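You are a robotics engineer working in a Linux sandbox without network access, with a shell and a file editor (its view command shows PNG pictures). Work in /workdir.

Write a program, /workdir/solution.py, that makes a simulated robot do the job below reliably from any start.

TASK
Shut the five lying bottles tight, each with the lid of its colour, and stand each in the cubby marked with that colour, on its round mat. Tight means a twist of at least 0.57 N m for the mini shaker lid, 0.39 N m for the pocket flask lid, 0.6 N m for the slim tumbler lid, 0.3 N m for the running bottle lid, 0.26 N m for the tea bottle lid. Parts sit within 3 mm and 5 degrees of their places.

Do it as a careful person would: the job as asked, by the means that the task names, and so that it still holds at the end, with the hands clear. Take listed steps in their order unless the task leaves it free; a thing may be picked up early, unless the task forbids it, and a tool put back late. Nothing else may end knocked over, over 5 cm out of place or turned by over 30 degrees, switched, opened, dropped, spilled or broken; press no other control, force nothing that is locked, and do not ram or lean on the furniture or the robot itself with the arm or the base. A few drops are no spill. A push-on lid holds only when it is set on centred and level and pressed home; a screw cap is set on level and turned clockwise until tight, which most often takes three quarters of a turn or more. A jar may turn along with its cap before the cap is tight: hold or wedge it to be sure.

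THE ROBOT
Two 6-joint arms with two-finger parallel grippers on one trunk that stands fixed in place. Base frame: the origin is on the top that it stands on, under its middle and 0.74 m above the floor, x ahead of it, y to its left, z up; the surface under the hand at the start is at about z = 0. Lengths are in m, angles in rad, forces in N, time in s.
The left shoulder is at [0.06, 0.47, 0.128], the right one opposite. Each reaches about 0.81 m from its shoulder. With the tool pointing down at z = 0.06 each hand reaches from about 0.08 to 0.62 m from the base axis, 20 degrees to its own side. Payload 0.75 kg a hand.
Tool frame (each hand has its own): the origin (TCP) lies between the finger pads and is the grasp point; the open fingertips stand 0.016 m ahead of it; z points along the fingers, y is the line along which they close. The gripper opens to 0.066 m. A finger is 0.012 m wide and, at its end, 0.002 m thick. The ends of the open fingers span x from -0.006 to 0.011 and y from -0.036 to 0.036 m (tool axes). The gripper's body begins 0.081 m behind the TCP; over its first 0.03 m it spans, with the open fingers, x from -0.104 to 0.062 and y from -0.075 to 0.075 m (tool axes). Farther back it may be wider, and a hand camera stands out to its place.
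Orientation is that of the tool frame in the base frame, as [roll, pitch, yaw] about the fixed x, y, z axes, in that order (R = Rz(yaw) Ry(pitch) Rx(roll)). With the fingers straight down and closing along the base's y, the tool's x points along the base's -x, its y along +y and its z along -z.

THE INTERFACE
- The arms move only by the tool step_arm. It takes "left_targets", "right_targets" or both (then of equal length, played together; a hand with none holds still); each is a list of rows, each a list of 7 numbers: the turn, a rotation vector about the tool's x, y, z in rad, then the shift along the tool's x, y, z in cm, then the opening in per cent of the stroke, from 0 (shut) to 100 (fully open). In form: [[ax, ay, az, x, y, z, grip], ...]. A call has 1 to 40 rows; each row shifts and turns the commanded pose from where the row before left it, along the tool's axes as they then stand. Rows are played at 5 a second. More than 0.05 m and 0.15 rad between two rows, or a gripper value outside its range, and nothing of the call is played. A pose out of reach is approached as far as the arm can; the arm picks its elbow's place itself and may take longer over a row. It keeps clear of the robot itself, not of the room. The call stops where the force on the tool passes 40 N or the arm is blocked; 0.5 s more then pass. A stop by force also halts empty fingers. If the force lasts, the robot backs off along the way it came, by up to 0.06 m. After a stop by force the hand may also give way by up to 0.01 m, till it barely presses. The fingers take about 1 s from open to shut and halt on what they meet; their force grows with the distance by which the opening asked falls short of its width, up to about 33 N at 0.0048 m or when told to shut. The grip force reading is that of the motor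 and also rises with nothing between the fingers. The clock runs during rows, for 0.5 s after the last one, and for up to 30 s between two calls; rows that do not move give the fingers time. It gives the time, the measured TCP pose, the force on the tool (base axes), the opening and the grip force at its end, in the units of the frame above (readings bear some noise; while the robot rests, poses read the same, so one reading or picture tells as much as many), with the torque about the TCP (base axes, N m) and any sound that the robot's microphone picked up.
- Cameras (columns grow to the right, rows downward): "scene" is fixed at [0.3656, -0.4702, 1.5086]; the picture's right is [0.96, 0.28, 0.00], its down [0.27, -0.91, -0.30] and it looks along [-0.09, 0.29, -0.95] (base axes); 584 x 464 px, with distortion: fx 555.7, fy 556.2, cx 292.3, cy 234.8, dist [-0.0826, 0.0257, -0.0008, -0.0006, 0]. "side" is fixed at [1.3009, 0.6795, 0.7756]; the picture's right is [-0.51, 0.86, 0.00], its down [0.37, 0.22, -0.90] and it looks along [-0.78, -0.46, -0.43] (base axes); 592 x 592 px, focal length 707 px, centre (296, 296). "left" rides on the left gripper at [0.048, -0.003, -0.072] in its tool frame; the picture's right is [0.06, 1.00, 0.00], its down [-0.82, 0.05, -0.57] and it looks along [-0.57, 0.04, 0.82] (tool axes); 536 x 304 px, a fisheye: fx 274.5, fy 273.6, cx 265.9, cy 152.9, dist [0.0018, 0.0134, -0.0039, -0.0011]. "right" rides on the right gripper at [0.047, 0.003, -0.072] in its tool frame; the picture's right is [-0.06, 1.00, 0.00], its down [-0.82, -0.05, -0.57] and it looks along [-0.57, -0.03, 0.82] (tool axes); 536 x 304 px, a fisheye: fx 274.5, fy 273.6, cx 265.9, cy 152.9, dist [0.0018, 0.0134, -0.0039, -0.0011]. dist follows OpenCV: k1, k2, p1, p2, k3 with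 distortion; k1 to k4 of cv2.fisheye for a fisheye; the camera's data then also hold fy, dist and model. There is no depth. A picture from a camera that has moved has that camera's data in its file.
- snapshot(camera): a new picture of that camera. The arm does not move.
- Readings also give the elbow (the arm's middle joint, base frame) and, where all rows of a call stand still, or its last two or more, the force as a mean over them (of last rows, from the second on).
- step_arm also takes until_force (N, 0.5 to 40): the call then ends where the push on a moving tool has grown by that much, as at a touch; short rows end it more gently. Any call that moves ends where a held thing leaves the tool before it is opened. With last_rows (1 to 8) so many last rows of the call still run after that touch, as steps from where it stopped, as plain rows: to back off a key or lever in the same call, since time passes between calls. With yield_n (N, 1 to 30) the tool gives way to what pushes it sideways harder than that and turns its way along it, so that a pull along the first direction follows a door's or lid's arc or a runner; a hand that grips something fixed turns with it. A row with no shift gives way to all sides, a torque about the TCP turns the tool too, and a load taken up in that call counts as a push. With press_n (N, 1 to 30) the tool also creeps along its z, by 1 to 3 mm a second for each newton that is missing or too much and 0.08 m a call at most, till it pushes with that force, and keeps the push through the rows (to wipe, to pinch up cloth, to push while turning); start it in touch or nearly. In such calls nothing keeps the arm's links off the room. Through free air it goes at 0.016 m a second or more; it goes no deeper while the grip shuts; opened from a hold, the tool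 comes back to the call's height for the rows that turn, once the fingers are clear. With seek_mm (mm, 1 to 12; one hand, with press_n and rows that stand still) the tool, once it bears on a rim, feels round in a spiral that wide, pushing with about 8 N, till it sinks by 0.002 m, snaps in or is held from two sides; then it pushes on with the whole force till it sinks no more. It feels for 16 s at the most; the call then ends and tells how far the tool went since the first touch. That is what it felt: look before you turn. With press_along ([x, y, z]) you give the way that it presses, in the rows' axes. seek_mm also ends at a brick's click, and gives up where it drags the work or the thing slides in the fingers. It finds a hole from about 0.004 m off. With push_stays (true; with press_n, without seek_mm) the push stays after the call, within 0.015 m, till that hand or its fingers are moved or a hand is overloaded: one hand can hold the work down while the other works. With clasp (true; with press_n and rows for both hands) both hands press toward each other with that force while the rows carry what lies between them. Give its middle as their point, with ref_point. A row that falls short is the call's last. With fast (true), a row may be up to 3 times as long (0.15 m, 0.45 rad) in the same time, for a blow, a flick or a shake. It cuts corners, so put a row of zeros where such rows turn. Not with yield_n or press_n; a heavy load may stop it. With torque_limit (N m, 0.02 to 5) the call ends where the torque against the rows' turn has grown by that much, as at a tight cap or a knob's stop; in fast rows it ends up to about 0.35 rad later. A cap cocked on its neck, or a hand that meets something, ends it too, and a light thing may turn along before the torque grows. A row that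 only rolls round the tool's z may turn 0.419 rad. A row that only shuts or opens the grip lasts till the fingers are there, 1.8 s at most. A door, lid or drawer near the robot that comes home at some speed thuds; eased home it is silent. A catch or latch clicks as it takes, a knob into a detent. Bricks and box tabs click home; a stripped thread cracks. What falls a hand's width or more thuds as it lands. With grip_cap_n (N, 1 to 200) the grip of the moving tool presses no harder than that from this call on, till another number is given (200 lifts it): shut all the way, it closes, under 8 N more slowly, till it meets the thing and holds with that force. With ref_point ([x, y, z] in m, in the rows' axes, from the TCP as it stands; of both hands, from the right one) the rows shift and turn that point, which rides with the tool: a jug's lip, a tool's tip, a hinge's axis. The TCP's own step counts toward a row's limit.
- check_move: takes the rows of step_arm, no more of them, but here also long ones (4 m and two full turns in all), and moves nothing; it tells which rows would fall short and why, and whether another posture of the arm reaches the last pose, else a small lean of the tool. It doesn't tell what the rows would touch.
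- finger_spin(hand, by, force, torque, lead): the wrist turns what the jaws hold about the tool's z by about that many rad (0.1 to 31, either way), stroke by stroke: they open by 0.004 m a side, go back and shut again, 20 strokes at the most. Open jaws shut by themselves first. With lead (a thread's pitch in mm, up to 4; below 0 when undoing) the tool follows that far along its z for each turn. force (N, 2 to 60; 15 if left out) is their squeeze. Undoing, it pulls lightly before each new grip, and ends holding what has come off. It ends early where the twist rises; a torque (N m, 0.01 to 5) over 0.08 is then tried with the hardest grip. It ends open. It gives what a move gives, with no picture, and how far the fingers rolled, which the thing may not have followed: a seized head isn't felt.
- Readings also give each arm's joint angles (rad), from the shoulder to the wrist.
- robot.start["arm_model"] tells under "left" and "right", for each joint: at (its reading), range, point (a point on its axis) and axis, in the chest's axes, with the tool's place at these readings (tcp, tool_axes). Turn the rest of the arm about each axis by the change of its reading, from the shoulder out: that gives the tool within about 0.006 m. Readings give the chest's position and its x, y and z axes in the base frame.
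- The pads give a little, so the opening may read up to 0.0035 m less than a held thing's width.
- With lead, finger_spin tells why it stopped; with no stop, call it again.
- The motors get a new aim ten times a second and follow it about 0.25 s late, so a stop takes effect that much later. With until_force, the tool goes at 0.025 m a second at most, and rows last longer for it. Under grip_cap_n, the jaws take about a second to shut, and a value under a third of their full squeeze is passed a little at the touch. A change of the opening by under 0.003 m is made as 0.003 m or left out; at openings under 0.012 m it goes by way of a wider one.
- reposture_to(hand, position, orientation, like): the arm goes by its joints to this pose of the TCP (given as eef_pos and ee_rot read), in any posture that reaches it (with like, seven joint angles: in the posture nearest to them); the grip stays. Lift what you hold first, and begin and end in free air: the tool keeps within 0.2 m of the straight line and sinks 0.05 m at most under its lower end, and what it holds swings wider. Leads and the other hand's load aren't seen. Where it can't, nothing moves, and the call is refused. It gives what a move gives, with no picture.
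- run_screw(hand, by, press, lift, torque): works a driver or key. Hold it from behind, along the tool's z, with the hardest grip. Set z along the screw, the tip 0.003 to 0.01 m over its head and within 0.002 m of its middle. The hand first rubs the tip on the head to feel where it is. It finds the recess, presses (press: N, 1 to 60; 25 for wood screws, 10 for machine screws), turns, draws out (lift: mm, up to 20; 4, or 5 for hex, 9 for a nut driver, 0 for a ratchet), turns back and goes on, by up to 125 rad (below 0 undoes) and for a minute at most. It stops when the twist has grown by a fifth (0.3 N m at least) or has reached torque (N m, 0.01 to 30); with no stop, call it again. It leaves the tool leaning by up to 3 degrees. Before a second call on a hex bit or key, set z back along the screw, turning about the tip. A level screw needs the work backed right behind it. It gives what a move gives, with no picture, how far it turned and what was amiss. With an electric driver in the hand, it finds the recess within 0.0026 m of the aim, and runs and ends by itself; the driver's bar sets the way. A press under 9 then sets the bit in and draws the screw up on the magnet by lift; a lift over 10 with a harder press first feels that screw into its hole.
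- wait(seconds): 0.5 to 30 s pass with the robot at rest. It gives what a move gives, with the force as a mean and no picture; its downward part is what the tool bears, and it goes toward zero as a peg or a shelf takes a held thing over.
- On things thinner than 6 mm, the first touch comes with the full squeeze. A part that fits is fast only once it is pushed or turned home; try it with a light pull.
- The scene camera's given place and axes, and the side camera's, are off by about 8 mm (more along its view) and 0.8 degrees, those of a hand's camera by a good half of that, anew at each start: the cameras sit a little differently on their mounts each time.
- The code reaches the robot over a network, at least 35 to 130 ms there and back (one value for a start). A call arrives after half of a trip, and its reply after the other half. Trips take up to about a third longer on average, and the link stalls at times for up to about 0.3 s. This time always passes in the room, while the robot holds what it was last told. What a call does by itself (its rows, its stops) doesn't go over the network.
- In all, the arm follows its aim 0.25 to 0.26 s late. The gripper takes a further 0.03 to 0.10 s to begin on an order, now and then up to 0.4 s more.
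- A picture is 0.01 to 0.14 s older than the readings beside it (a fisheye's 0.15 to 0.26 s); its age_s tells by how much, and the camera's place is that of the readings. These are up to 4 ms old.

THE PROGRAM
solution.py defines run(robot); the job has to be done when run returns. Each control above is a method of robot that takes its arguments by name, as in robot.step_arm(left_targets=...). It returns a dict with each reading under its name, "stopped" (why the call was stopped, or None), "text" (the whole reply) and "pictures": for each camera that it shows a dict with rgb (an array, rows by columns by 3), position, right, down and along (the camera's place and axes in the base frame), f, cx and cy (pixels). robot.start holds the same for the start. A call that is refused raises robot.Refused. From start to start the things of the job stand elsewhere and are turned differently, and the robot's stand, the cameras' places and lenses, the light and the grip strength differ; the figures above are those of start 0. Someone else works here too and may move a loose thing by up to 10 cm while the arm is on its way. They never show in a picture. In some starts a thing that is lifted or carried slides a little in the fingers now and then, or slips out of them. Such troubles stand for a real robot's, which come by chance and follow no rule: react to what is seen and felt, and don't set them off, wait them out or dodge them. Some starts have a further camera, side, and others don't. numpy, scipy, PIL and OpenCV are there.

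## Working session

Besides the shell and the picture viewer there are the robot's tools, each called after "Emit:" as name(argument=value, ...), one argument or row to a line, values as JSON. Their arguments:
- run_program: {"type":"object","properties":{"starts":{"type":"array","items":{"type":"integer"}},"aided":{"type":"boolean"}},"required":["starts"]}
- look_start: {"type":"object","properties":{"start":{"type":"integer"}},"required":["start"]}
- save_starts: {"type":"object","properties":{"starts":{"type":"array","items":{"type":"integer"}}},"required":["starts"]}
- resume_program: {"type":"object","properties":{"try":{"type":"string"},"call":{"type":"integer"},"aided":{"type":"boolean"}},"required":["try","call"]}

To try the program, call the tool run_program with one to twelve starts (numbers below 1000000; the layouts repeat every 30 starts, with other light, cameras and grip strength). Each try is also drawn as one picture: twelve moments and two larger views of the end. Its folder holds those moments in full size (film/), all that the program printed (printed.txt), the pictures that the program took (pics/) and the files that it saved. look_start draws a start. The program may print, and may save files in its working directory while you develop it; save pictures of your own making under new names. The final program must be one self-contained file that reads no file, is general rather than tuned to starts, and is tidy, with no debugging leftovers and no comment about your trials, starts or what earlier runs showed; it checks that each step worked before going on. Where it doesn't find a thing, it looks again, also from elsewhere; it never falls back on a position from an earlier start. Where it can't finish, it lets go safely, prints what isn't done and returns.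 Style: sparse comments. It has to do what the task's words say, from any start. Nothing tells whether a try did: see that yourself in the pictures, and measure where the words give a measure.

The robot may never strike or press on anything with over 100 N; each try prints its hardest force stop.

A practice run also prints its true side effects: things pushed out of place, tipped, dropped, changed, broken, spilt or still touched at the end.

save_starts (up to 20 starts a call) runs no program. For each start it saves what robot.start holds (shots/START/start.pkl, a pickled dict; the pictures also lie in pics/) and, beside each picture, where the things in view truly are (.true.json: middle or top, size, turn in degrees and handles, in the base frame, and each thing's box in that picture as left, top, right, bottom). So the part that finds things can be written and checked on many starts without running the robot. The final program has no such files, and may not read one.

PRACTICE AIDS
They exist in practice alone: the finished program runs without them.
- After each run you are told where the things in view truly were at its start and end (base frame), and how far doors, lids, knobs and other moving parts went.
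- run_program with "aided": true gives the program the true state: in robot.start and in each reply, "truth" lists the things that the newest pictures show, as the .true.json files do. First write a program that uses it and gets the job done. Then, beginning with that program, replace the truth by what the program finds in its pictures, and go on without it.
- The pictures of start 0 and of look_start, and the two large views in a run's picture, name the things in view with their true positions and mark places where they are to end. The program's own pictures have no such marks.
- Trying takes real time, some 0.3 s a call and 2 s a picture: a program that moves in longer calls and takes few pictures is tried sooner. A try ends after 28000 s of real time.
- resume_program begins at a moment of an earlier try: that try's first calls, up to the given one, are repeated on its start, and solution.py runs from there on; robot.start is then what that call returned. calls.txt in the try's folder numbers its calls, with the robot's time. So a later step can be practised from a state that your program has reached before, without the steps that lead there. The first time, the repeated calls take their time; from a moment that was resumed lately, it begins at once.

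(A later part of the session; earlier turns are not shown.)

```bash
cd /workdir && cat src/50_scene.py src/30_world.py
```

```text
# ---------------------------------------------------------------- finding and following things

UPRIGHT, LYING, OVERTURNED = 0, np.pi / 2, np.pi  # how far the axis of a resting thing leans
CIRCLE = level(np.arange(12) * np.pi / 6)


def resting(shape, lean, x, y, yaw, floor=0.0):
    """Poses of a thing at rest with its middle over x, y; its top points toward yaw when it lies."""
    height = shape.radius if lean == LYING else shape.height / 2
    return placed(x, y, floor + height, yaw) @ turn(1, lean) @ shift(-shape.middle)


class Thing(Frame):
    def __init__(self, belief, model, shape, lean):
        super().__init__(belief, resting(shape, lean, 0, 0, 0), np.zeros(6), shape=shape)
        self.model, self.facing, self.moves, self.turned = model, 0, 0, 0
        self.found = self.tight = self.shelved = False

    @property
    def is_lid(self):
        return self.shape is self.model.lid

    @property
    def capped(self):
        return self.shape is self.model.shut

    @property
    def name(self):
        return self.model.name + ' lid' * self.is_lid

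    @property
    def two_faced(self):
        """Whether the outline hardly tells the foot from the top."""
        return self.capped or self.model.steel and not self.is_lid

    @property
    def middle(self):
        return apply(self.T, self.shape.middle)

    @property
    def lean(self):
        return (UPRIGHT, LYING, OVERTURNED)[int(round(angle_between(self.T[:3, 2], Z) / LYING))]

    def rest_at(self, T, sigma):
        self.put(T, [0, 0, 0.1 * (abs(T[2, 2]) < 0.5), sigma, sigma, 0], pivot=apply(T, self.shape.middle))
        self.found = True

    def unsettle(self, by=0.008):
        """Allows for a slide between the fingers, or for a push along the table."""
        if self.parent:
            self.loosen(by * np.array([1, 12, 1, 0.75, 0.06, 0.75]))
        else:
            self.loosen(by * np.array([0, 0, 12 * (self.lean == LYING), 1, 1, 0]))


class World:
    TABLE = np.arange(0.1, 0.54, 0.006), np.arange(-0.7, 0.7, 0.006)

    def __init__(self, robot):
        self.robot, self.reading, self.belief = robot, robot.start, Belief()
        self.arms = {side: Arm(self, side) for side in SIDE}
        self.bottles = {tint: Thing(self.belief, m, m.bottle, LYING) for tint, m in MODELS.items()}
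        self.lids = {tint: Thing(self.belief, m, m.lid, UPRIGHT) for tint, m in MODELS.items()}
        self.rack = Frame(self.belief, np.eye(4), np.zeros(6), shape=Rack([]))
        self.nudge = 0.0  # how far the fingers may push low things aside
        self.cameras, self.views = {}, {name: View(picture) for name, picture in robot.start['pictures'].items()}
        for name, view in self.views.items():
            if name in SIDE:
                tool, mount = self.arms[name].tool, inverse(read_pose(self.reading, name)) @ view.stated
                self.cameras[name] = Frame(self.belief, mount, [0.3 * DEG] * 3 + [0.005] * 3, tool)
                fit(view, self.cameras[name], [tool])
            else:
                pivot = Frame(self.belief, shift(0.35 * X), [0.5 * DEG] * 3 + [0.02, 0.02, 0.012])
                self.cameras[name] = Frame(self.belief, inverse(pivot.T) @ view.stated, np.zeros(6), pivot)

    @property
    def wanted(self):
        return [*self.bottles.values(), *(lid for tint, lid in self.lids.items() if not self.bottles[tint].capped)]

    @property
    def things(self):
        return [thing for thing in self.wanted if thing.found]

    @property
    def scenery(self):
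        return [self.rack, *self.things, *(Balls(*arm.spheres()) for arm in self.arms.values())]

    def space(self, side, ignore=(), width=OPEN, load=None, other_arm=False):
        things = [(t.T, t.shape, Space.SLACK + self.nudge * (t.middle[2] < 0.04)) for t in self.things if t not in ignore]
        return Space(side, width, self.rack, things, other_arm and self.arms[OTHER[side]].spheres(), load)

    def floor(self, points):
        """The height of the table or the cubbies' floor under points."""
        return self.rack.shape.floor(apply(inverse(self.rack.T), points))

    def borne(self, thing):
        return thing.lean == UPRIGHT and thing.T[2, 3] < self.floor(thing.middle) + 0.004

    def come_to_rest(self, thing, sigma):
        """Takes a thing that has left the fingers to rest right under where it was held."""
        tool, lean, axis = thing.parent, thing.lean, thing.T[:3, 2]
        spot = thing.T[:3, 3] if lean == UPRIGHT else thing.middle
        yaw = bearing(thing.T[:3, 2 if lean == LYING else 0])
        thing.rest_at(resting(thing.shape, lean, *spot[:2], yaw, self.floor(spot)), 0.1)
        rocking = 0.08 * angle_between(axis, thing.T[:3, 2])
        self.belief.learn(drift(thing, tool, spot)[:2], np.zeros(2), sigma + rocking)

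    def centre(self, frame, thing, height, axes):
        """Takes in that a frame sits on a thing's axis, as far as these of its own axes go."""
        point, across = apply(thing.T, Z * height), frame.T[:3, axes].T
        thing.loosen([0.2 * DEG, 0.5 * DEG, 0.2 * DEG, 0.0005, 0.0002, 0.0005])
        self.belief.learn(across @ drift(thing, frame, point), across @ (frame.T[:3, 3] - point), 0.0008)

    def snapshot(self, name):
        picture = self.robot.snapshot(camera=name)['pictures'][name]
        self.views[name] = View(picture, self.views[name].white)

    def colours(self, name, points):
        """What the newest picture shows at these points; black outside it."""
        view = self.views[name]
        px = view.project(apply(inverse(self.cameras[name].T), points.reshape(-1, 3)))
        inside = view.inside(px)
        px = np.where(inside[:, None], px, 0).round().astype(int)
        return (view.image[px[:, 1], px[:, 0]] * inside[:, None]).reshape(points.shape)

    def find_rack(self, name):
        """Looks for the top board with its five tags, and reads their order."""
        along, across = grid([0.008, 0.027], np.linspace(-0.028, 0.028, 3))
        tags = np.array([np.c_[along, across + k * Rack.PITCH, along * 0 + Rack.TOP] for k in range(-2, 3)])
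        along, across = grid([-0.048, -0.008], np.linspace(-0.318, 0.318, 16))
        board = np.c_[along, across, along * 0 + Rack.TOP]
        x, y, yaw = grid(np.arange(0.08, 0.36, 0.007), np.arange(-0.2, 0.2, 0.008), np.arange(-12, 13, 3) * DEG)
        poses = placed(x, y, 0, yaw)
        colours = self.colours(name, apply(poses, board))
        wooden = (likeness(colours, 'wood') - likeness(colours, 'grey')).mean(1)
        likely = np.argsort(-wooden)[:3000]
        colours = self.colours(name, apply(poses[likely], tags.reshape(-1, 3)))
        tinted = np.array([likeness(colours, tint).reshape(-1, 5, 6).mean(2) for tint in MODELS])
        orders = np.array(list(itertools.permutations(range(5))))
        match = tinted[orders, :, range(5)].mean(1) + wooden[likely]
        order, best = np.unravel_index(match.argmax(), match.shape)
        if (tinted[orders[order], best, range(5)] > 0.4).sum() < 2:
            return False
        self.rack.shape = Rack([list(MODELS)[k] for k in orders[order]])
        self.rack.put(poses[likely[best]], [0, 0, 2 * DEG, 0.1, 0.1, 0])
        self.align(name, self.rack, self.rack.T[:3, 3])
        fit(self.views[name], self.cameras[name], [self.rack])
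        self.rack.loosen([0, 0, 0.3 * DEG, 0.005, 0.005, 0])
        return True

    def sight_line(self, name, thing):
        """Two directions across the line of sight to a thing, and how it moves along them with the belief."""
        camera, middle = self.cameras[name], apply(thing.T, thing.shape.middle)
        across = np.linalg.svd([middle - camera.T[:3, 3]])[2][1:]
        return across, across @ drift(thing, camera, middle)

    def align(self, name, thing, point):
        """Takes in that the middle of a thing shows roughly where point does."""
        across, J = self.sight_line(name, thing)
        self.belief.learn(J, across @ (point - apply(thing.T, thing.shape.middle)), 0.004, 4)

    def guesses(self, name, thing, lean, least=0.3):
        """Resting poses in which the thing would cover patches of its colour, the likeliest first."""
        shape, eye = thing.shape, self.cameras[name].T[:3, 3]
        scenery = [(t.T, t.shape) for t in [self.rack, *self.things] if t is not thing]

        def cover(poses, filling):
            points = apply(poses, filling)
            colours = self.colours(name, points)
            tinted = (likeness(colours, shape.tint) + 2 * likeness(colours, shape.tint, True)) / 3
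            tinted[tinted > 0] *= unhidden(eye, points[tinted > 0], scenery, shape.tint)
            return (tinted - likeness(colours, 'grey') / 2).mean(1)

        spots = grid(*self.TABLE, [2 * Rack.FLOOR]).T
        free = self.rack.shape.distance(apply(inverse(self.rack.T), spots)) > 0.01
        free &= (self.floor(spots) == 0) | (thing.capped and lean == UPRIGHT)
        free &= (np.linalg.norm(spots - thing.middle * [1, 1, 0], axis=1) < 0.15) | (not thing.found)
        x, y, floor = *spots[free, :2].T, self.floor(spots[free])
        if not len(x):
            return
        patch = cover(placed(*apply(resting(shape, lean, x, y, 0, floor), shape.middle).T), 0.017 * CIRCLE)
        likely = np.argsort(-patch)[:300]
        k, yaw = grid(likely[patch[likely] > 0.1], np.arange(0, np.pi, 7.5 * DEG) if lean == LYING else [0.0])
        x, y, floor = (a[k.astype(int)] for a in (x, y, floor))
        poses = resting(shape, lean, x, y, yaw, floor)
        centring = shift(shape.middle - Z * shape.painted.mean()) if lean == LYING else np.eye(4)
        scores = cover(poses @ centring, shape.filling())
        for _ in range(2):
            if not len(scores) or scores.max() < least:
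                return
            best = scores.argmax()
            scores[np.hypot(x - x[best], y - y[best]) < 0.03 + shape.height / 2] = 0
            yield poses[best] @ centring

    def neck_shows(self, name, bottle, T):
        """How much the picture shows a neck where pose T has it: bare steel is striped, a lid leaves a groove."""
        model, eye = bottle.model, self.cameras[name].T[:3, 3]
        if bottle.capped:
            heights, radius = model.seat + np.array([-0.012, -0.003, 0.006]), model.bottle.radius - 0.002
        else:
            heights, radius = bottle.shape.height - np.array([0.003, 0.006, 0.009]), model.neck
        h, a = grid(heights, bearing(apply(inverse(T), eye)) + np.linspace(-1, 1, 9))
        points = apply(T, radius * level(a) + Z * h[:, None])
        colours = self.colours(name, points).reshape(3, 9, 3)
        scenery = [(other.T, other.shape) for other in self.scenery if other is not bottle]
        if colours.max(-1).min() == 0 or not unhidden(eye, points, scenery).all():
            return np.nan
        if bottle.capped:
            return np.median(np.abs(np.diff(np.log(colours + 0.03), 2, 0)).max(-1)) / 4
        return np.abs(np.diff(colours.max(-1), 2).mean(0)).mean()

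    def check_facing(self, name, bottle):
        T = bottle.shape.end_for_end(bottle.T)
        bottle.facing += np.nan_to_num(self.neck_shows(name, bottle, bottle.T) - self.neck_shows(name, bottle, T))
        if bottle.facing < 0:
            bottle.facing = -bottle.facing
            self.set_at(name, bottle, T)
            fit(self.views[name], self.cameras[name], [bottle], self.scenery)

    def set_at(self, name, thing, T):
        thing.rest_at(T, 0.1)
        self.align(name, thing, thing.middle)

    def trial(self, name, thing, place):
        """How well a thing fits the picture after place() has set it somewhere; nothing changes."""
        saved, state, axis = self.belief.copy(), dict(vars(thing)), thing.T[:3, 2]
        place()
        seen = fit(self.views[name], self.cameras[name], [thing], self.scenery).get(thing)
        score, alike = 0, axis @ thing.T[:3, 2]
        if seen and seen.support > max(24 if name in SIDE else 10, 0.3 * seen.count, 2 * seen.against):
            score = (seen.support - seen.against) * (1 if alike > 0.5 else 0.9 if alike < -0.5 else 0.6)
        self.belief.restore(saved)
        vars(thing).update(state)
        return score

    def find(self, name, thing, least=0):
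        """Sets a thing where the newest picture shows it best, if that scores more than least."""
        options = [thing.unsettle] * thing.found
        for lean in () if thing.found and thing.parent else (UPRIGHT, LYING):
            for T in self.guesses(name, thing, lean):
                ways = sorted([T, thing.shape.end_for_end(T)], key=lambda way: -way[:3, 2] @ thing.T[:3, 2])
                for T in [T] if lean == UPRIGHT else ways[:1] if thing.two_faced and not thing.capped else ways:
                    options.append(lambda T=T: self.set_at(name, thing, T))
        scores = [self.trial(name, thing, place) for place in options]
        if max(scores, default=0) <= least:
            return False
        options[int(np.argmax(scores))]()
        thing.facing = 0.05
        return True

    def study(self, name):
        """Corrects the belief by the newest picture, and searches it for what is not where it was."""
        view, camera = self.views[name], self.cameras[name]
        loose = [t for t in self.things if not t.parent and not t.shelved]
        known = [self.rack, *(t for t in self.things if not t.shelved)] if name in SIDE else loose
        for thing in sorted(loose, key=lambda t: angle_between(t.middle - camera.T[:3, 3], camera.T[:3, 2])):
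            J = self.sight_line(name, thing)[1]
            if name not in SIDE:
                thing.unsettle(0.003)
            elif np.trace(J @ self.belief.P @ J.T) > 0.011 ** 2:
                for T in itertools.islice(self.guesses(name, thing, thing.lean, 0.65), 1):
                    self.align(name, thing, apply(T, thing.shape.middle))
            elif thing.lean == UPRIGHT and not thing.is_lid:
                thing.unsettle(0.0005)
        before = self.belief.copy()
        seen = fit(view, camera, known, self.scenery)
        doubtful = [t for t in self.things if t in seen and seen[t].doubtful and not (t.parent and self.borne(t))]
        if doubtful:
            self.belief.restore(before)
            fit(view, camera, [t for t in known if t not in doubtful], self.scenery)
        for thing in self.wanted:
            old = seen[thing] if thing in doubtful else None
            if old or not thing.found:
                least = 1.5 * max(0, old.support - old.against) + 5 if old else 0
                if self.find(name, thing, least) or old and old.support > old.against + 10:
                    seen.update(fit(view, camera, [thing], self.scenery))
                elif old and old.refuted and not thing.parent:
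                    thing.found = False
        for thing in self.things:
            if thing in seen and not thing.parent:
                if thing.two_faced and thing.lean == LYING:
                    self.check_facing(name, thing)
                if name not in SIDE:
                    thing.unsettle(0.003)
        return seen

    def look(self, name):
        self.snapshot(name)
        return self.study(name)
# ---------------------------------------------------------------- estimate of the scene

def about(point):
    """Maps a twist about the base origin to the same twist about point."""
    M = np.eye(6)
    M[3:, :3] = np.cross(point, np.eye(3))
    return M


class Belief:
    """Mean and covariance of all that is estimated."""

    def __init__(self):
        self.x, self.P = np.zeros(0), np.zeros((0, 0))

    def add(self, sigma):
        slots = len(self.x) + np.arange(len(sigma))
        self.x, self.P = np.pad(self.x, (0, len(sigma))), np.pad(self.P, (0, len(sigma)))
        self.loosen(slots, sigma)
        return slots

    def copy(self):
        return self.x.copy(), self.P.copy()

    def restore(self, copy):
        self.x, self.P = (a.copy() for a in copy)

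    def loosen(self, slots, sigma, keep=1.0):
        keep = np.broadcast_to(keep, len(slots))
        self.x[slots] *= keep
        self.P[slots] *= keep[:, None]
        self.P[:, slots] *= keep
        self.P[slots, slots] += np.square(sigma)

    def learn(self, J, miss, sigma, gate=np.inf):
        """Takes in a measurement, unless it lies more than gate deviations off."""
        trust = np.linalg.inv(J @ self.P @ J.T + np.eye(len(J)) * np.square(sigma))
        if miss @ trust @ miss < gate ** 2:
            gain = self.P @ J.T @ trust
            self.x, self.P = self.x + gain @ miss, self.P - gain @ J @ self.P


class Frame:
    """An uncertain pose, fixed in the room or riding on a parent; sigma lists three turns, then three shifts."""

    def __init__(self, belief, T, sigma, parent=None, shape=None):
        self.belief, self.slots, self.shape = belief, belief.add(np.zeros(6)), shape
        self.put(T, sigma, parent)

    def put(self, T, sigma, parent=None, pivot=None):
        self.rest, self.parent, self.pivot = T, parent, T[:3, 3] if pivot is None else pivot
        self.belief.loosen(self.slots, sigma, 0.0)

    def loosen(self, sigma):
        self.belief.loosen(self.slots, sigma)

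    @property
    def local(self):
        x = self.belief.x[self.slots]
        return pose(rotation(x[:3]), self.pivot + x[3:]) @ shift(-self.pivot) @ self.rest

    @property
    def T(self):
        return self.parent.T @ self.local if self.parent else self.local

    def motion(self):
        """The twist of this frame for a change of each estimated number."""
        J = self.parent.motion() if self.parent else np.zeros((6, len(self.belief.x)))
        base = self.parent.T if self.parent else np.eye(4)
        pivot = apply(base, self.pivot + self.belief.x[self.slots[3:]])
        J[:, self.slots] += about(-pivot) @ np.kron(np.eye(2), base[:3, :3])
        return J


def drift(frame, other, point):
    """How a point of a frame moves against another frame for a change of each estimated number."""
    return (about(point) @ (frame.motion() - other.motion()))[3:]


class Linkage:
    """Where an arm truly is: its readings plus fixed offsets, the play of the gears and a rest that wanders."""
    OFFSET = np.array([0.6, 1, 1, 1.5, 2, 3]) * DEG
    WANDER = np.array([0.12, 0.12, 0.15, 0.15, 0.2, 0.2]) * DEG
    PLAY = np.array([0.17, 0, 0, 0, 0, 0]) * DEG
    PLAY_SIGMA = np.array([0.15, 0.1, 0.1, 0.15, 0.15, 0.2]) * DEG

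    def __init__(self, belief, side, reading):
        self.belief, self.side = belief, side
        self.offset, self.wander, self.play = (belief.add(s) for s in (self.OFFSET, self.WANDER, self.PLAY_SIGMA))
        belief.x[self.play] = self.PLAY
        self.read, self.flank = read_joints(reading, side), np.zeros(6)

    def advance(self, postures):
        for q in postures:
            step = q - self.read
            self.flank = np.clip(self.flank + step / (0.3 * DEG), -1, 1)
            keep = np.exp(-np.abs(step) / 0.15 - np.abs(step[:5]).sum() / 0.6)
            self.belief.loosen(self.wander, self.WANDER * np.sqrt(1 - keep ** 2), keep)
            self.read = q

    @property
    def error(self):
        x = self.belief.x
        return x[self.offset] + x[self.wander] - self.flank * x[self.play]

    @property
    def q(self):
        return self.read + self.error

    @property
    def T(self):
        return forward(self.side, self.q)

    def motion(self):
        J, screws = np.zeros((6, len(self.belief.x))), joint_screws(self.side, self.q)
        J[:, self.offset] = J[:, self.wander] = screws
        J[:, self.play] = -screws * self.flank
        return J


def unhidden(eye, points, scenery, tint=None):
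    """Which points nothing hides from eye; given a tint, also with nothing of that tint behind them."""
    free, distance = np.ones(len(points), bool), np.linalg.norm(points - eye, axis=1)
    for T, shape in scenery:
        sight = apply(inverse(T), eye), unit(points - eye) @ T[:3, :3]
        free &= (shape.depth(*sight) > distance - 0.002) & np.logical_not(shape.blends(*sight, tint))
    return free


class Sighting:
    """The colour borders of one thing as measured in one picture."""
    MISFIT = np.array([0.15 * DEG] * 3 + [0.00025] * 3)

    def __init__(self, view, camera, thing, scenery, reach=None):
        belief, Tc, To = thing.belief, camera.T, thing.T
        M, centre = inverse(Tc) @ To, apply(To, thing.shape.middle)
        self.J = about(centre) @ (thing.motion() - camera.motion())
        racks = [(inverse(other.T) @ Tc, other.shape) for other in scenery if other.shape.tint == 'wood']
        scenery = [(other.T, other.shape) for other in scenery if other is not thing]
        parts = []
        for tint, points, normals in thing.shape.outline(inverse(M)[:3, 3], view.f):
            seen = view.inside(view.project(apply(M, points)))
            if seen.any():
                seen[seen] = unhidden(Tc[:3, 3], apply(To, points[seen]), scenery, tint)
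            if seen.any():
                points = apply(M, points[seen])
                shady = sum(np.isfinite(rack.depth(T[:3, 3], unit(points) @ T[:3, :3].T)) for T, rack in racks)
                parts.append((points, normals[seen] @ M[:3, :3].T, tint, shady))
        self.count = sum(len(part[0]) for part in parts)
        if self.count < 6:
            self.count = self.support = self.against = 0
            return
        points, normals = (np.vstack([part[k] for part in parts]) for k in (0, 1))
        zoom = view.f / np.linalg.norm(points, axis=1, keepdims=True)
        pull = normals @ Tc[:3, :3].T * zoom
        self.A = np.c_[np.cross(apply(Tc, points) - centre, pull), pull]
        self.noise = np.hypot(0.5, 0.0003 * np.median(zoom))
        self.least = 8 * np.sqrt(0.5 * self.noise)
        spread = np.sqrt(np.einsum('ij,jk,ik->i', self.A, self.J @ belief.P @ self.J.T, self.A).max())
        self.reach = float(np.clip(3 * spread + 2 if reach is None else reach, self.least, 45))
        rim, telling = 0, np.ones(self.count)
        if isinstance(thing.shape, Solid):
            rim = 0.3 * np.median(zoom) * thing.shape.radius * (self.reach < 2.5 * self.least)
            if thing.shape.height > 0.1:
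                telling = 1.0 * (np.abs(unit(points) @ M[:3, 2]) < 0.87)  # seen end on, a side mirrors the room
        self.miss, self.sure = map(np.concatenate, zip(*[view.edges(*part, self.reach, rim) for part in parts]))
        inner, _ = view.across(points, normals, [-3])
        self.support = self.sure @ (np.abs(self.miss) < 2.4 * self.noise)
        self.against = telling @ (likeness(inner[:, 0], 'grey') * (self.sure < 0.3)
                                  + self.sure * (np.abs(self.miss) > 3.5 * self.noise))
        self.pixels = view.project(points)

    @property
    def doubtful(self):
        return self.against > 4 + 0.4 * self.support or self.support < 0.35 * self.count - 8

    @property
    def refuted(self):
        return self.against > max(15, 2 * self.support, 0.4 * self.count)

    def information(self, change, scale):
        scale = max(scale, 1.5 * self.noise)
        weight = self.sure / (1 + ((self.miss - self.A @ (self.J @ change)) / scale) ** 2) / (scale / 1.5) ** 2
        A = np.c_[self.A, self.miss]
        swell = weight @ A  # all borders may be seen too far out or in together
        N = A.T @ (weight[:, None] * A) - np.outer(swell, swell) / (weight.sum() + self.noise ** -2)
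        N = np.linalg.solve(np.eye(6) + N[:6, :6] * self.MISFIT ** 2, N[:6])
        return self.J.T @ N[:, :6] @ self.J, self.J.T @ N[:, 6]


def fit(view, camera, things, scenery=()):
    """Moves the belief till the things' outlines match the picture; gives the sightings."""
    belief = camera.belief
    prior, P = belief.x.copy(), belief.P
    sightings = {t: s for t in things for s in [Sighting(view, camera, t, scenery)] if s.count}
    settled = 0
    while sightings and settled < 2:
        settled += all(s.reach < 1.1 * s.least for s in sightings.values())
        change = np.zeros(len(prior))
        for share in (0.5, 0.25, 0.15):
            H, g = map(sum, zip(*[s.information(change, share * s.reach) for s in sightings.values()]))
            P = np.linalg.solve(np.eye(len(prior)) + belief.P @ H, belief.P)
            change = prior + P @ (g + H @ (belief.x - prior)) - belief.x
        belief.x = belief.x + change
        sightings = {t: s for t, old in sightings.items()
                     for s in [Sighting(view, camera, t, scenery, 0.6 * old.reach)] if s.count}
    belief.P = (P + P.T) / 2
    return sightings
```

```bash
cd /workdir && cat src/10_geometry.py; cat dev/wrap.py dev/build.py dev/sim.py dev/o3.py
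```

```text
"""Screws the matching lid onto each of five lying bottles and stands it in the cubby of its colour."""
import itertools

import cv2
import numpy as np
from scipy.ndimage import maximum_filter1d
from scipy.spatial.distance import cdist
from scipy.spatial.transform import Rotation

DEG = np.pi / 180
SIDE = {'left': 1, 'right': -1}
OTHER = {'left': 'right', 'right': 'left'}
X, Y, Z = np.eye(3)


# ---------------------------------------------------------------- geometry

def unit(v):
    return v / np.maximum(np.linalg.norm(v, axis=-1, keepdims=True), 1e-12)


def rotation(vector):
    return Rotation.from_rotvec(vector).as_matrix()


def rotvec(R):
    return Rotation.from_matrix(R).as_rotvec()


def pose(R, p):
    T = np.eye(4)
    T[:3, :3], T[:3, 3] = R, p
    return T


def shift(p):
    return pose(np.eye(3), p)


def turn(axis, angle):
    """Turn about axis 0, 1 or 2; an array of angles gives a stack of poses."""
    i, j = (axis + 1) % 3, (axis + 2) % 3
    T = np.tile(np.eye(4), np.shape(angle) + (1, 1))
    T[..., i, i] = T[..., j, j] = np.cos(angle)
    T[..., j, i] = np.sin(angle)
    T[..., i, j] = -np.sin(angle)
    return T


def grid(*axes):
    return np.stack(np.meshgrid(*axes, indexing='ij'), -1).reshape(-1, len(axes)).T


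def placed(x, y, z, yaw=0.0):
    """Level poses; arrays give a stack of them."""
    x, y, z, yaw = np.broadcast_arrays(x, y, z, yaw)
    T = turn(2, yaw)
    T[..., :3, 3] = np.stack([x, y, z], -1)
    return T


def inverse(T):
    return pose(T[:3, :3].T, -T[:3, :3].T @ T[:3, 3])


def apply(T, points):
    moved = np.asarray(points) @ np.swapaxes(T[..., :3, :3], -1, -2)
    return moved + (T[..., None, :3, 3] if np.ndim(points) > 1 else T[..., :3, 3])


def between(A, B, share):
    R = A[:3, :3] @ rotation(share * rotvec(A[:3, :3].T @ B[:3, :3]))
    return pose(R, A[:3, 3] + share * (B[:3, 3] - A[:3, 3]))


def apart(A, B):
    return np.linalg.norm(B[:3, 3] - A[:3, 3]), np.linalg.norm(rotvec(A[:3, :3].T @ B[:3, :3]))


def bearing(v):
    return np.arctan2(v[1], v[0])


def level(heading):
    return turn(2, heading)[..., :3, 0]


def twirled(T, toward):
    """T turned about its own z till its x points as nearly toward as it can."""
    local = toward @ T[:3, :3]
    return T @ turn(2, np.arctan2(local[..., 1], local[..., 0]))


def angle_between(a, b):
    return np.arccos(np.clip(unit(a) @ unit(b), -1, 1))


def aim(p, yaw, pitch, roll=0.0):
    """Tool pose at p that heads toward yaw and dips by pitch; at roll 0 its camera is underneath."""
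    return shift(p) @ turn(2, yaw) @ turn(1, np.pi / 2 + pitch) @ turn(2, roll)


# ---------------------------------------------------------------- kinematics

UPPER_ARM = np.array([0.05955, 0, 0.3])
FOREARM, HAND, OPEN = 0.3, 0.1997, 0.066
JOINT_AXIS = (2, 1, 1, 2, 1, 2)
LOW = np.array([-3.054, -1.815, 0.035, -3.054, 0.25, -3.054])  # the wrist keeps to one side of straight
HIGH = np.array([3.054, 1.221, 3.106, 3.054, 2.199, 3.054])
LINKS = [shift(p) for p in ([0, 0, 0], [0, 0, 0], UPPER_ARM, [0, 0, 0], [0, 0, FOREARM], [0, 0, HAND])]


def shoulder(side):
    return np.array([0.06, 0.47 * SIDE[side], 0.128])


def joint_signs(side):
    return np.where(np.equal(JOINT_AXIS, 2), -SIDE[side], 1)


def link_frames(side, q):
    """Frames of the six links, the tool last, for one posture or a stack of them."""
    q = np.asarray(q) * joint_signs(side)
    T, frames = shift(shoulder(side)), []
    for j in range(6):
        T = T @ LINKS[j] @ turn(JOINT_AXIS[j], q[..., j])
        frames.append(T)
    return np.stack(frames, -3)


def forward(side, q):
    return link_frames(side, q)[..., 5, :, :]


def joint_screws(side, q):
    """One column a joint: the turn that it gives and the speed of the point at the base origin."""
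    F = link_frames(side, q)
    axes = F[range(6), :3, JOINT_AXIS] * joint_signs(side)[:, None]
    return np.c_[axes, np.cross(F[:, :3, 3], axes)].T


def solve_joints(side, T):
    """Elbow-up joint angles for a tool pose or a stack of them; NaN where it is out of reach."""
    wrist = T[..., :3, 3] - HAND * T[..., :3, 2] - shoulder(side)
    heading = np.arctan2(wrist[..., 1], wrist[..., 0])
    span, upper = np.linalg.norm(wrist, axis=-1), np.linalg.norm(UPPER_ARM)
    crank = np.arctan2(UPPER_ARM[0], UPPER_ARM[2])
    with np.errstate(invalid='ignore'):
        lift = (np.arccos(wrist[..., 2] / span) - crank
                - np.arccos((upper ** 2 + span ** 2 - FOREARM ** 2) / (2 * upper * span)))
        bend = crank + np.arccos((span ** 2 - upper ** 2 - FOREARM ** 2) / (2 * upper * FOREARM))
    M = np.swapaxes(turn(2, heading) @ turn(1, lift + bend), -1, -2) @ T
    q = [heading, lift, bend, np.arctan2(M[..., 1, 2], M[..., 0, 2]),
         np.arccos(np.clip(M[..., 2, 2], -1, 1)), np.arctan2(M[..., 2, 1], -M[..., 2, 0])]
    return np.stack(q, -1) * joint_signs(side)


def read_pose(reading, side):
    return pose(Rotation.from_euler('xyz', reading[side + '_ee_rot']).as_matrix(), reading[side + '_eef_pos'])


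def read_joints(reading, side):
    """Joint angles, sharpened by the tool pose, which is read more finely."""
    q = np.delete(np.array(reading[side + '_joint angles'], float), 2)
    T, F, S = read_pose(reading, side), forward(side, q), joint_screws(side, q)
    J = np.r_[S[:3] / 7e-4, (S[3:] + np.cross(S[:3].T, F[:3, 3]).T) / 1e-4, np.eye(6) / 1e-3]
    miss = np.r_[rotvec(T[:3, :3] @ F[:3, :3].T) / 7e-4, (T[:3, 3] - F[:3, 3]) / 1e-4, np.zeros(6)]
    return q + np.linalg.lstsq(J, miss, rcond=None)[0]


"""dev harness: logs, overlays, errors against the truth, saved states"""
import core, pickle, time, builtins, traceback
from core import *
from base import Log
from aid import truth_frame,diff
np.set_printoptions(precision=2,suppress=True,linewidth=200)
G={}
def note(*a): builtins.print(G['r'].n,*a,file=G['f'],flush=True)
def say(*a):
    note(*a)
    if a[0] in ('Setback:',) or str(a[0]).startswith('Not'): builtins.print(G['r'].n,*[str(x)[:150] for x in a])
    if a[0]=='Setback:': note(traceback.format_exc(limit=-4))
core.print=say
def short(t): return t.shape.tint[:2]+('L' if t.shape is t.model.lid else 'S' if t.shape is t.model.shut else '') if hasattr(t,'model') else 'rack'
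_snap=World.snapshot
def snap(w,name):
    res=w.robot.snapshot(camera=name); w.views[name]=View(res['pictures'][name],w.views[name].white); G['truth']={t['name']:t for t in res.get('truth',[])}
World.snapshot=snap
_study=World.study
def study(w,name):
    T0=w.cameras[name].T; S=_study(w,name); out=[]
    for t,x in S.items():
        if x.support+x.against<8: continue
        e=''; tr=G.get('truth',{}).get(getattr(t,'name',0))
        if tr and t.found:
            sh,T=truth_frame(tr)
            if 'lid' in t.name: T=shift([*tr['centre'][:2],tr['foot_top_z'][0]])
            e='(%.0f,%.0f,%.0f'%tuple((t.T-T)[:3,3]*1000)+('|%.0fd)'%(angle_between(t.T[:3,2],T[:3,2])/DEG) if angle_between(t.T[:3,2],T[:3,2])>1.5*DEG else ')')
        out.append('%s%s:%d/%d%s'%(short(t),'*'*bool(t.parent),x.support,x.against,e))
    note('look',name,'d%.1f'%(apart(T0,w.cameras[name].T)[0]*1000),' '.join(out),' '.join('MISS '+short(t) for t in w.wanted if not t.found))
    if S: np.save('dbg_%03d.npy'%w.robot.n,np.vstack([np.c_[x.pixels,np.where(x.sure<.3,0,1+(np.abs(x.miss)>1))] for x in S.values()]))
    return S
World.study=study
def save(job):
    r=job.world.robot; job.world.robot=None; pickle.dump(job,open('w_%03d.pkl'%r.n,'wb')); job.world.robot=r
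def trace(cls,name,keep=False):
    f=getattr(cls,name)
    def g(s,*a,**k):
        note('>',name,*[getattr(x,'side',None) or short(x) for x in a if isinstance(x,(Arm,Thing))])
        if keep: save(s)
        return f(s,*a,**k)
    g.__name__=name; setattr(cls,name,g)
for n in ('pick','stand','close_on','release','put_aside','let_go','survey','seat','carry_in','free_hand','put_down_here'): trace(Job,n)
for n in ('next_step','set_on','screw'): trace(Job,n,True)
_glide=Arm.glide
def glide(a,T,*x,**k):
    _glide(a,T,*x,**k); note('  glide',a.side[0],diff(T,a.T).round(1),'q3 %.2f'%a.q[2])
Arm.glide=glide
_next=Job.next_step
def next_step(j):
    step,plan=_next(j); say('STEP',step.__name__,short(plan[0]),plan[1][0],j.world.reading['clock'],'nudge'*bool(j.world.nudge)); return step,plan
Job.next_step=next_step
_roll=Arm.roll
def roll(a,angle,step,lead=0.,**k):
    h=a.heading; s=_roll(a,angle,step,lead,**k); o=a.world.arms[OTHER[a.side]]
    if step<.3: note('  roll %.2f of %.2f'%(h-a.heading,angle),k,'STOP'*bool(s),'tw %.2f hw %.1f'%(a.twist,o.width*1000),'turned %.1f'%(o.load.turned if o.load else 0),a.world.reading.get('sound') or '')
    return s
Arm.roll=roll
_call=Arm.call
def call(a,*x,**k):
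    r=_call(a,*x,**k)
    if r.get('sound') or r['stopped'] and 'torque_limit' not in k: note('  event',r.get('sound'),r['stopped'])
    if 'seek_mm' in k: note('  seek')
    return r
Arm.call=call
_off=Job.off_mat
def off(j,b):
    d=_off(j,b); note('  off',short(b),'held'*bool(b.parent),(d[:2]*1000).round(1)); return d
Job.off_mat=off
def start(robot):
    G['r']=Log(robot); G['f']=open('debug.txt','w'); G['t']=time.time(); return G['r']
def resume(robot,run,n):
    r=start(robot); r.n=n; job=pickle.load(open('/workdir/runs/%s/w_%03d.pkl'%(run,n),'rb')); job.world.robot=r
    for t in job.world.wanted:
        m=MODELS[t.model.tint]; t.shape=m.lid if t.shape is t.model.lid else m.shut if t.shape is t.model.shut else m.bottle; t.model=m
    return job
def steps(job,count=99):
    while count and not all(b.shelved for b in job.bottles.values()):
        step,plan=job.next_step(); step(*plan); count-=1
def full(robot,patience=3):
    import events
    r=start(robot); events.install('events.pkl'); Job.PATIENCE=patience
    try: core.run(r)
    except Exception: note(traceback.format_exc()); builtins.print('CRASH',traceback.format_exc(limit=-2)[-500:])
    builtins.print('end',G['r'].n,G['r'].last['clock'],'real %.0f'%(time.time()-G['t']))
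import glob,sys
src=''.join(open(f).read() for f in sorted(glob.glob('/workdir/src/*.py'))).rstrip()+'\n'
open('/workdir/dev/core.py','w').write(src)
if len(sys.argv)>1 and sys.argv[1]=='final': open('/workdir/solution.py','w').write(src)
"""kinematic dry run: perfect arms, no vision"""
import core
from core import *
import pickle,json,time,sys,glob
from aid import truth_frame
from p1 import world
class Fake:
    class Refused(Exception): pass
    def __init__(s,start): s.start=start; s.r={k:v for k,v in start.items() if k!='pictures'}; s.cmd={h:read_pose(start,h) for h in SIDE}; s.n=0; s.turn=0; s.low=1
    def step_arm(s,**kw):
        h='left' if 'left_targets' in kw else 'right'; rows=kw[h+'_targets']; assert 1<=len(rows)<=40,len(rows); r=dict(s.r); r['stopped']=None; s.n+=1; a=s.job.arms[h]
        for row in rows:
            assert np.linalg.norm(row[3:6])<=5 and (np.linalg.norm(row[:3])<=.15 or abs(row[2])<.419 and not any(row[:2]+row[3:6])),row
            s.cmd[h]=s.cmd[h]@pose(rotation(row[:3]),np.array(row[3:6])/100); r['clock']+=.2
            if 'torque_limit' in kw:
                s.turn+=row[2]
                if s.turn>9: r['stopped']='torque'; s.turn*=kw['torque_limit']<.2; break
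        T=s.cmd[h]
        if a.load and a.load.lean==UPRIGHT:
            z=(T@a.load.local)[2,3]; fl=.012*(a.load.T[0,3]<s.job.world.rack.T[0,3]+.05 and abs(a.load.T[1,3])<.35)
            T=s.cmd[h]=shift(Z*max(0,fl-z))@T
        r['clock']+=.5; r[h+'_eef_pos']=T[:3,3]; r[h+'_ee_rot']=Rotation.from_matrix(T[:3,:3]).as_euler('xyz'); r[h+'_joint angles']=np.insert(solve_joints(h,T),2,0)
        g=rows[-1][6]*.00066; r[h+'_ft_torque']=[0,0,1.2 if len(rows)==3 else .17]
        if g==0:
            t=min(s.job.world.things,key=lambda t:t.shape.distance(apply(inverse(t.T),T[:3,3]))); g=t.shape.girth(min(apply(inverse(t.T),T[:3,3])[2],t.model.seat+t.model.skirt-.003)) if not a.load else r[h+'_width']
        r[h+'_width']=g; s.r=r; return r
core.yielding=lambda side,q:(np.full(6,1e-9),np.zeros(6)); Linkage.PLAY=np.zeros(6)
out=[]
def say(*a):
    if a[0] in('STEP','Setback:'): out.append(' '.join(map(str,a[1:4 if a[0]=='STEP' else 9])).replace('running bottle','G').replace('mini shaker','P').replace('pocket flask','B').replace('slim tumbler','C').replace('tea bottle','O').replace(' left','<').replace(' right','>').replace(' lid','l'))
_next=Job.next_step
def next_step(j):
    step,plan=_next(j); say('STEP',step.__name__,plan[0].name,plan[1]+'!'*bool(j.world.nudge)); return step,plan
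Job.next_step=next_step
core.print=say
def make(s):
    w0=world(s); w0.study('scene'); p=w0.rack.T[:2,3]; p=[min((.1635,.2135),key=lambda v:abs(v-p[0])),min((0,.05),key=lambda v:abs(v-p[1]))]
    f=Fake(w0.robot.start); j=Job(f); f.job=j; w=j.world; w.belief.x[:]=0; w.rack.shape=w0.rack.shape; w.rack.put(shift([*p,0]),np.zeros(6))
    w1=world(s)
    for t,u in zip(w.wanted,w1.wanted): t.rest_at(u.T,.001)
    w.look=lambda n:{}; w.snapshot=w.study=lambda n:{}; w.find=lambda *a:False
    return j,f,p
if __name__=='__main__':
  for s in map(int,sys.argv[1].split(',')):
    t0=time.time(); out.clear(); j,f,p=make(s); Job.PATIENCE=2; core.Job=lambda r:j
    try: core.run(f)
    except Exception as e:
        import traceback; traceback.print_exc()
    print(s,p,'OK' if all(b.shelved for b in j.bottles.values()) else 'FAIL','calls',f.n,'t %.0f cpu %.0f'%(f.r['clock'],time.time()-t0),', '.join(out),flush=True)
from sim import *
import core
j,f,p=make(1); w=j.world
for t in w.wanted: t.found=False
def why(space,T):
    q=solve_joints(space.side,T)[None]
    c,r=arm_spheres(space.side,q,space.width); c=c[0]
    d=space.rack[1].distance(apply(space.rack[0],c))-r
    out=[]
    for nm,m in (('up',COVER_LINK==1),('fore',(COVER_LINK>1)&(COVER_LINK<5)),('hand',(COVER_LINK==5)&(COVER_SLIDE==0)),('fing',COVER_SLIDE!=0)):
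        out.append('%s %.1f'%(nm,d[m].min()*1000))
    return ' '.join(out)+' q3 %.2f q5 %.2f'%(q[0,2],q[0,4])
core.release_width=lambda t,g:t.shape.girth(g[2,3])+.006
for x0,y0 in ((.2135,0),(.2135,.05),(.1635,.05)):
  w.rack.put(shift([x0,y0,0]),np.zeros(6))
  for tint in w.rack.shape.order:
   for short in (.006,.010):
    b=w.bottles[tint]; b.shape=b.model.shut
    headings=np.arange(-12,13,1.5)*DEG
    places = placed(0, 0, np.array([[0], [HOVER]])) @ cubby(w, b, headings)
    res=[]
    for side,share,pitch in itertools.product(SIDE,(.25,.4,.6),np.arange(0,33,2.5)):
        grip=grip_at(b.model.seat + share * b.model.skirt + 0.004 * (pitch > 20), pitch, True, short)
        space=w.space(side,[b],core.release_width(b,grip),(inverse(grip),b.shape))
        sc=space.rating(places@grip).min(0)
        for k in np.argsort(-sc)[:2]:
          h=headings[k]
          if sc[k]>-.001: res.append((sc[k],side,share,pitch,h,grip,space))
    res.sort(key=lambda r:-r[0]); R=[]
    for sc,side,share,pitch,h,grip,space in res[:8]:
            pl=cubby(w,b,h)
            R.append((sc*1000,plan_lane(w,side,b,grip,pl,False)[0]*1000,plan_lane(w,side,b,grip,shift(Z*HOVER)@pl,True)[0]*1000,side[0],share,pitch,round(h/DEG,1),why(space,pl@grip)))
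    R.sort(key=lambda r:-min(r[:3]))
    print(x0,y0,tint[:2],short,'%.1f %.1f %.1f %s %s %s %s %s'%R[0] if R else '')
```

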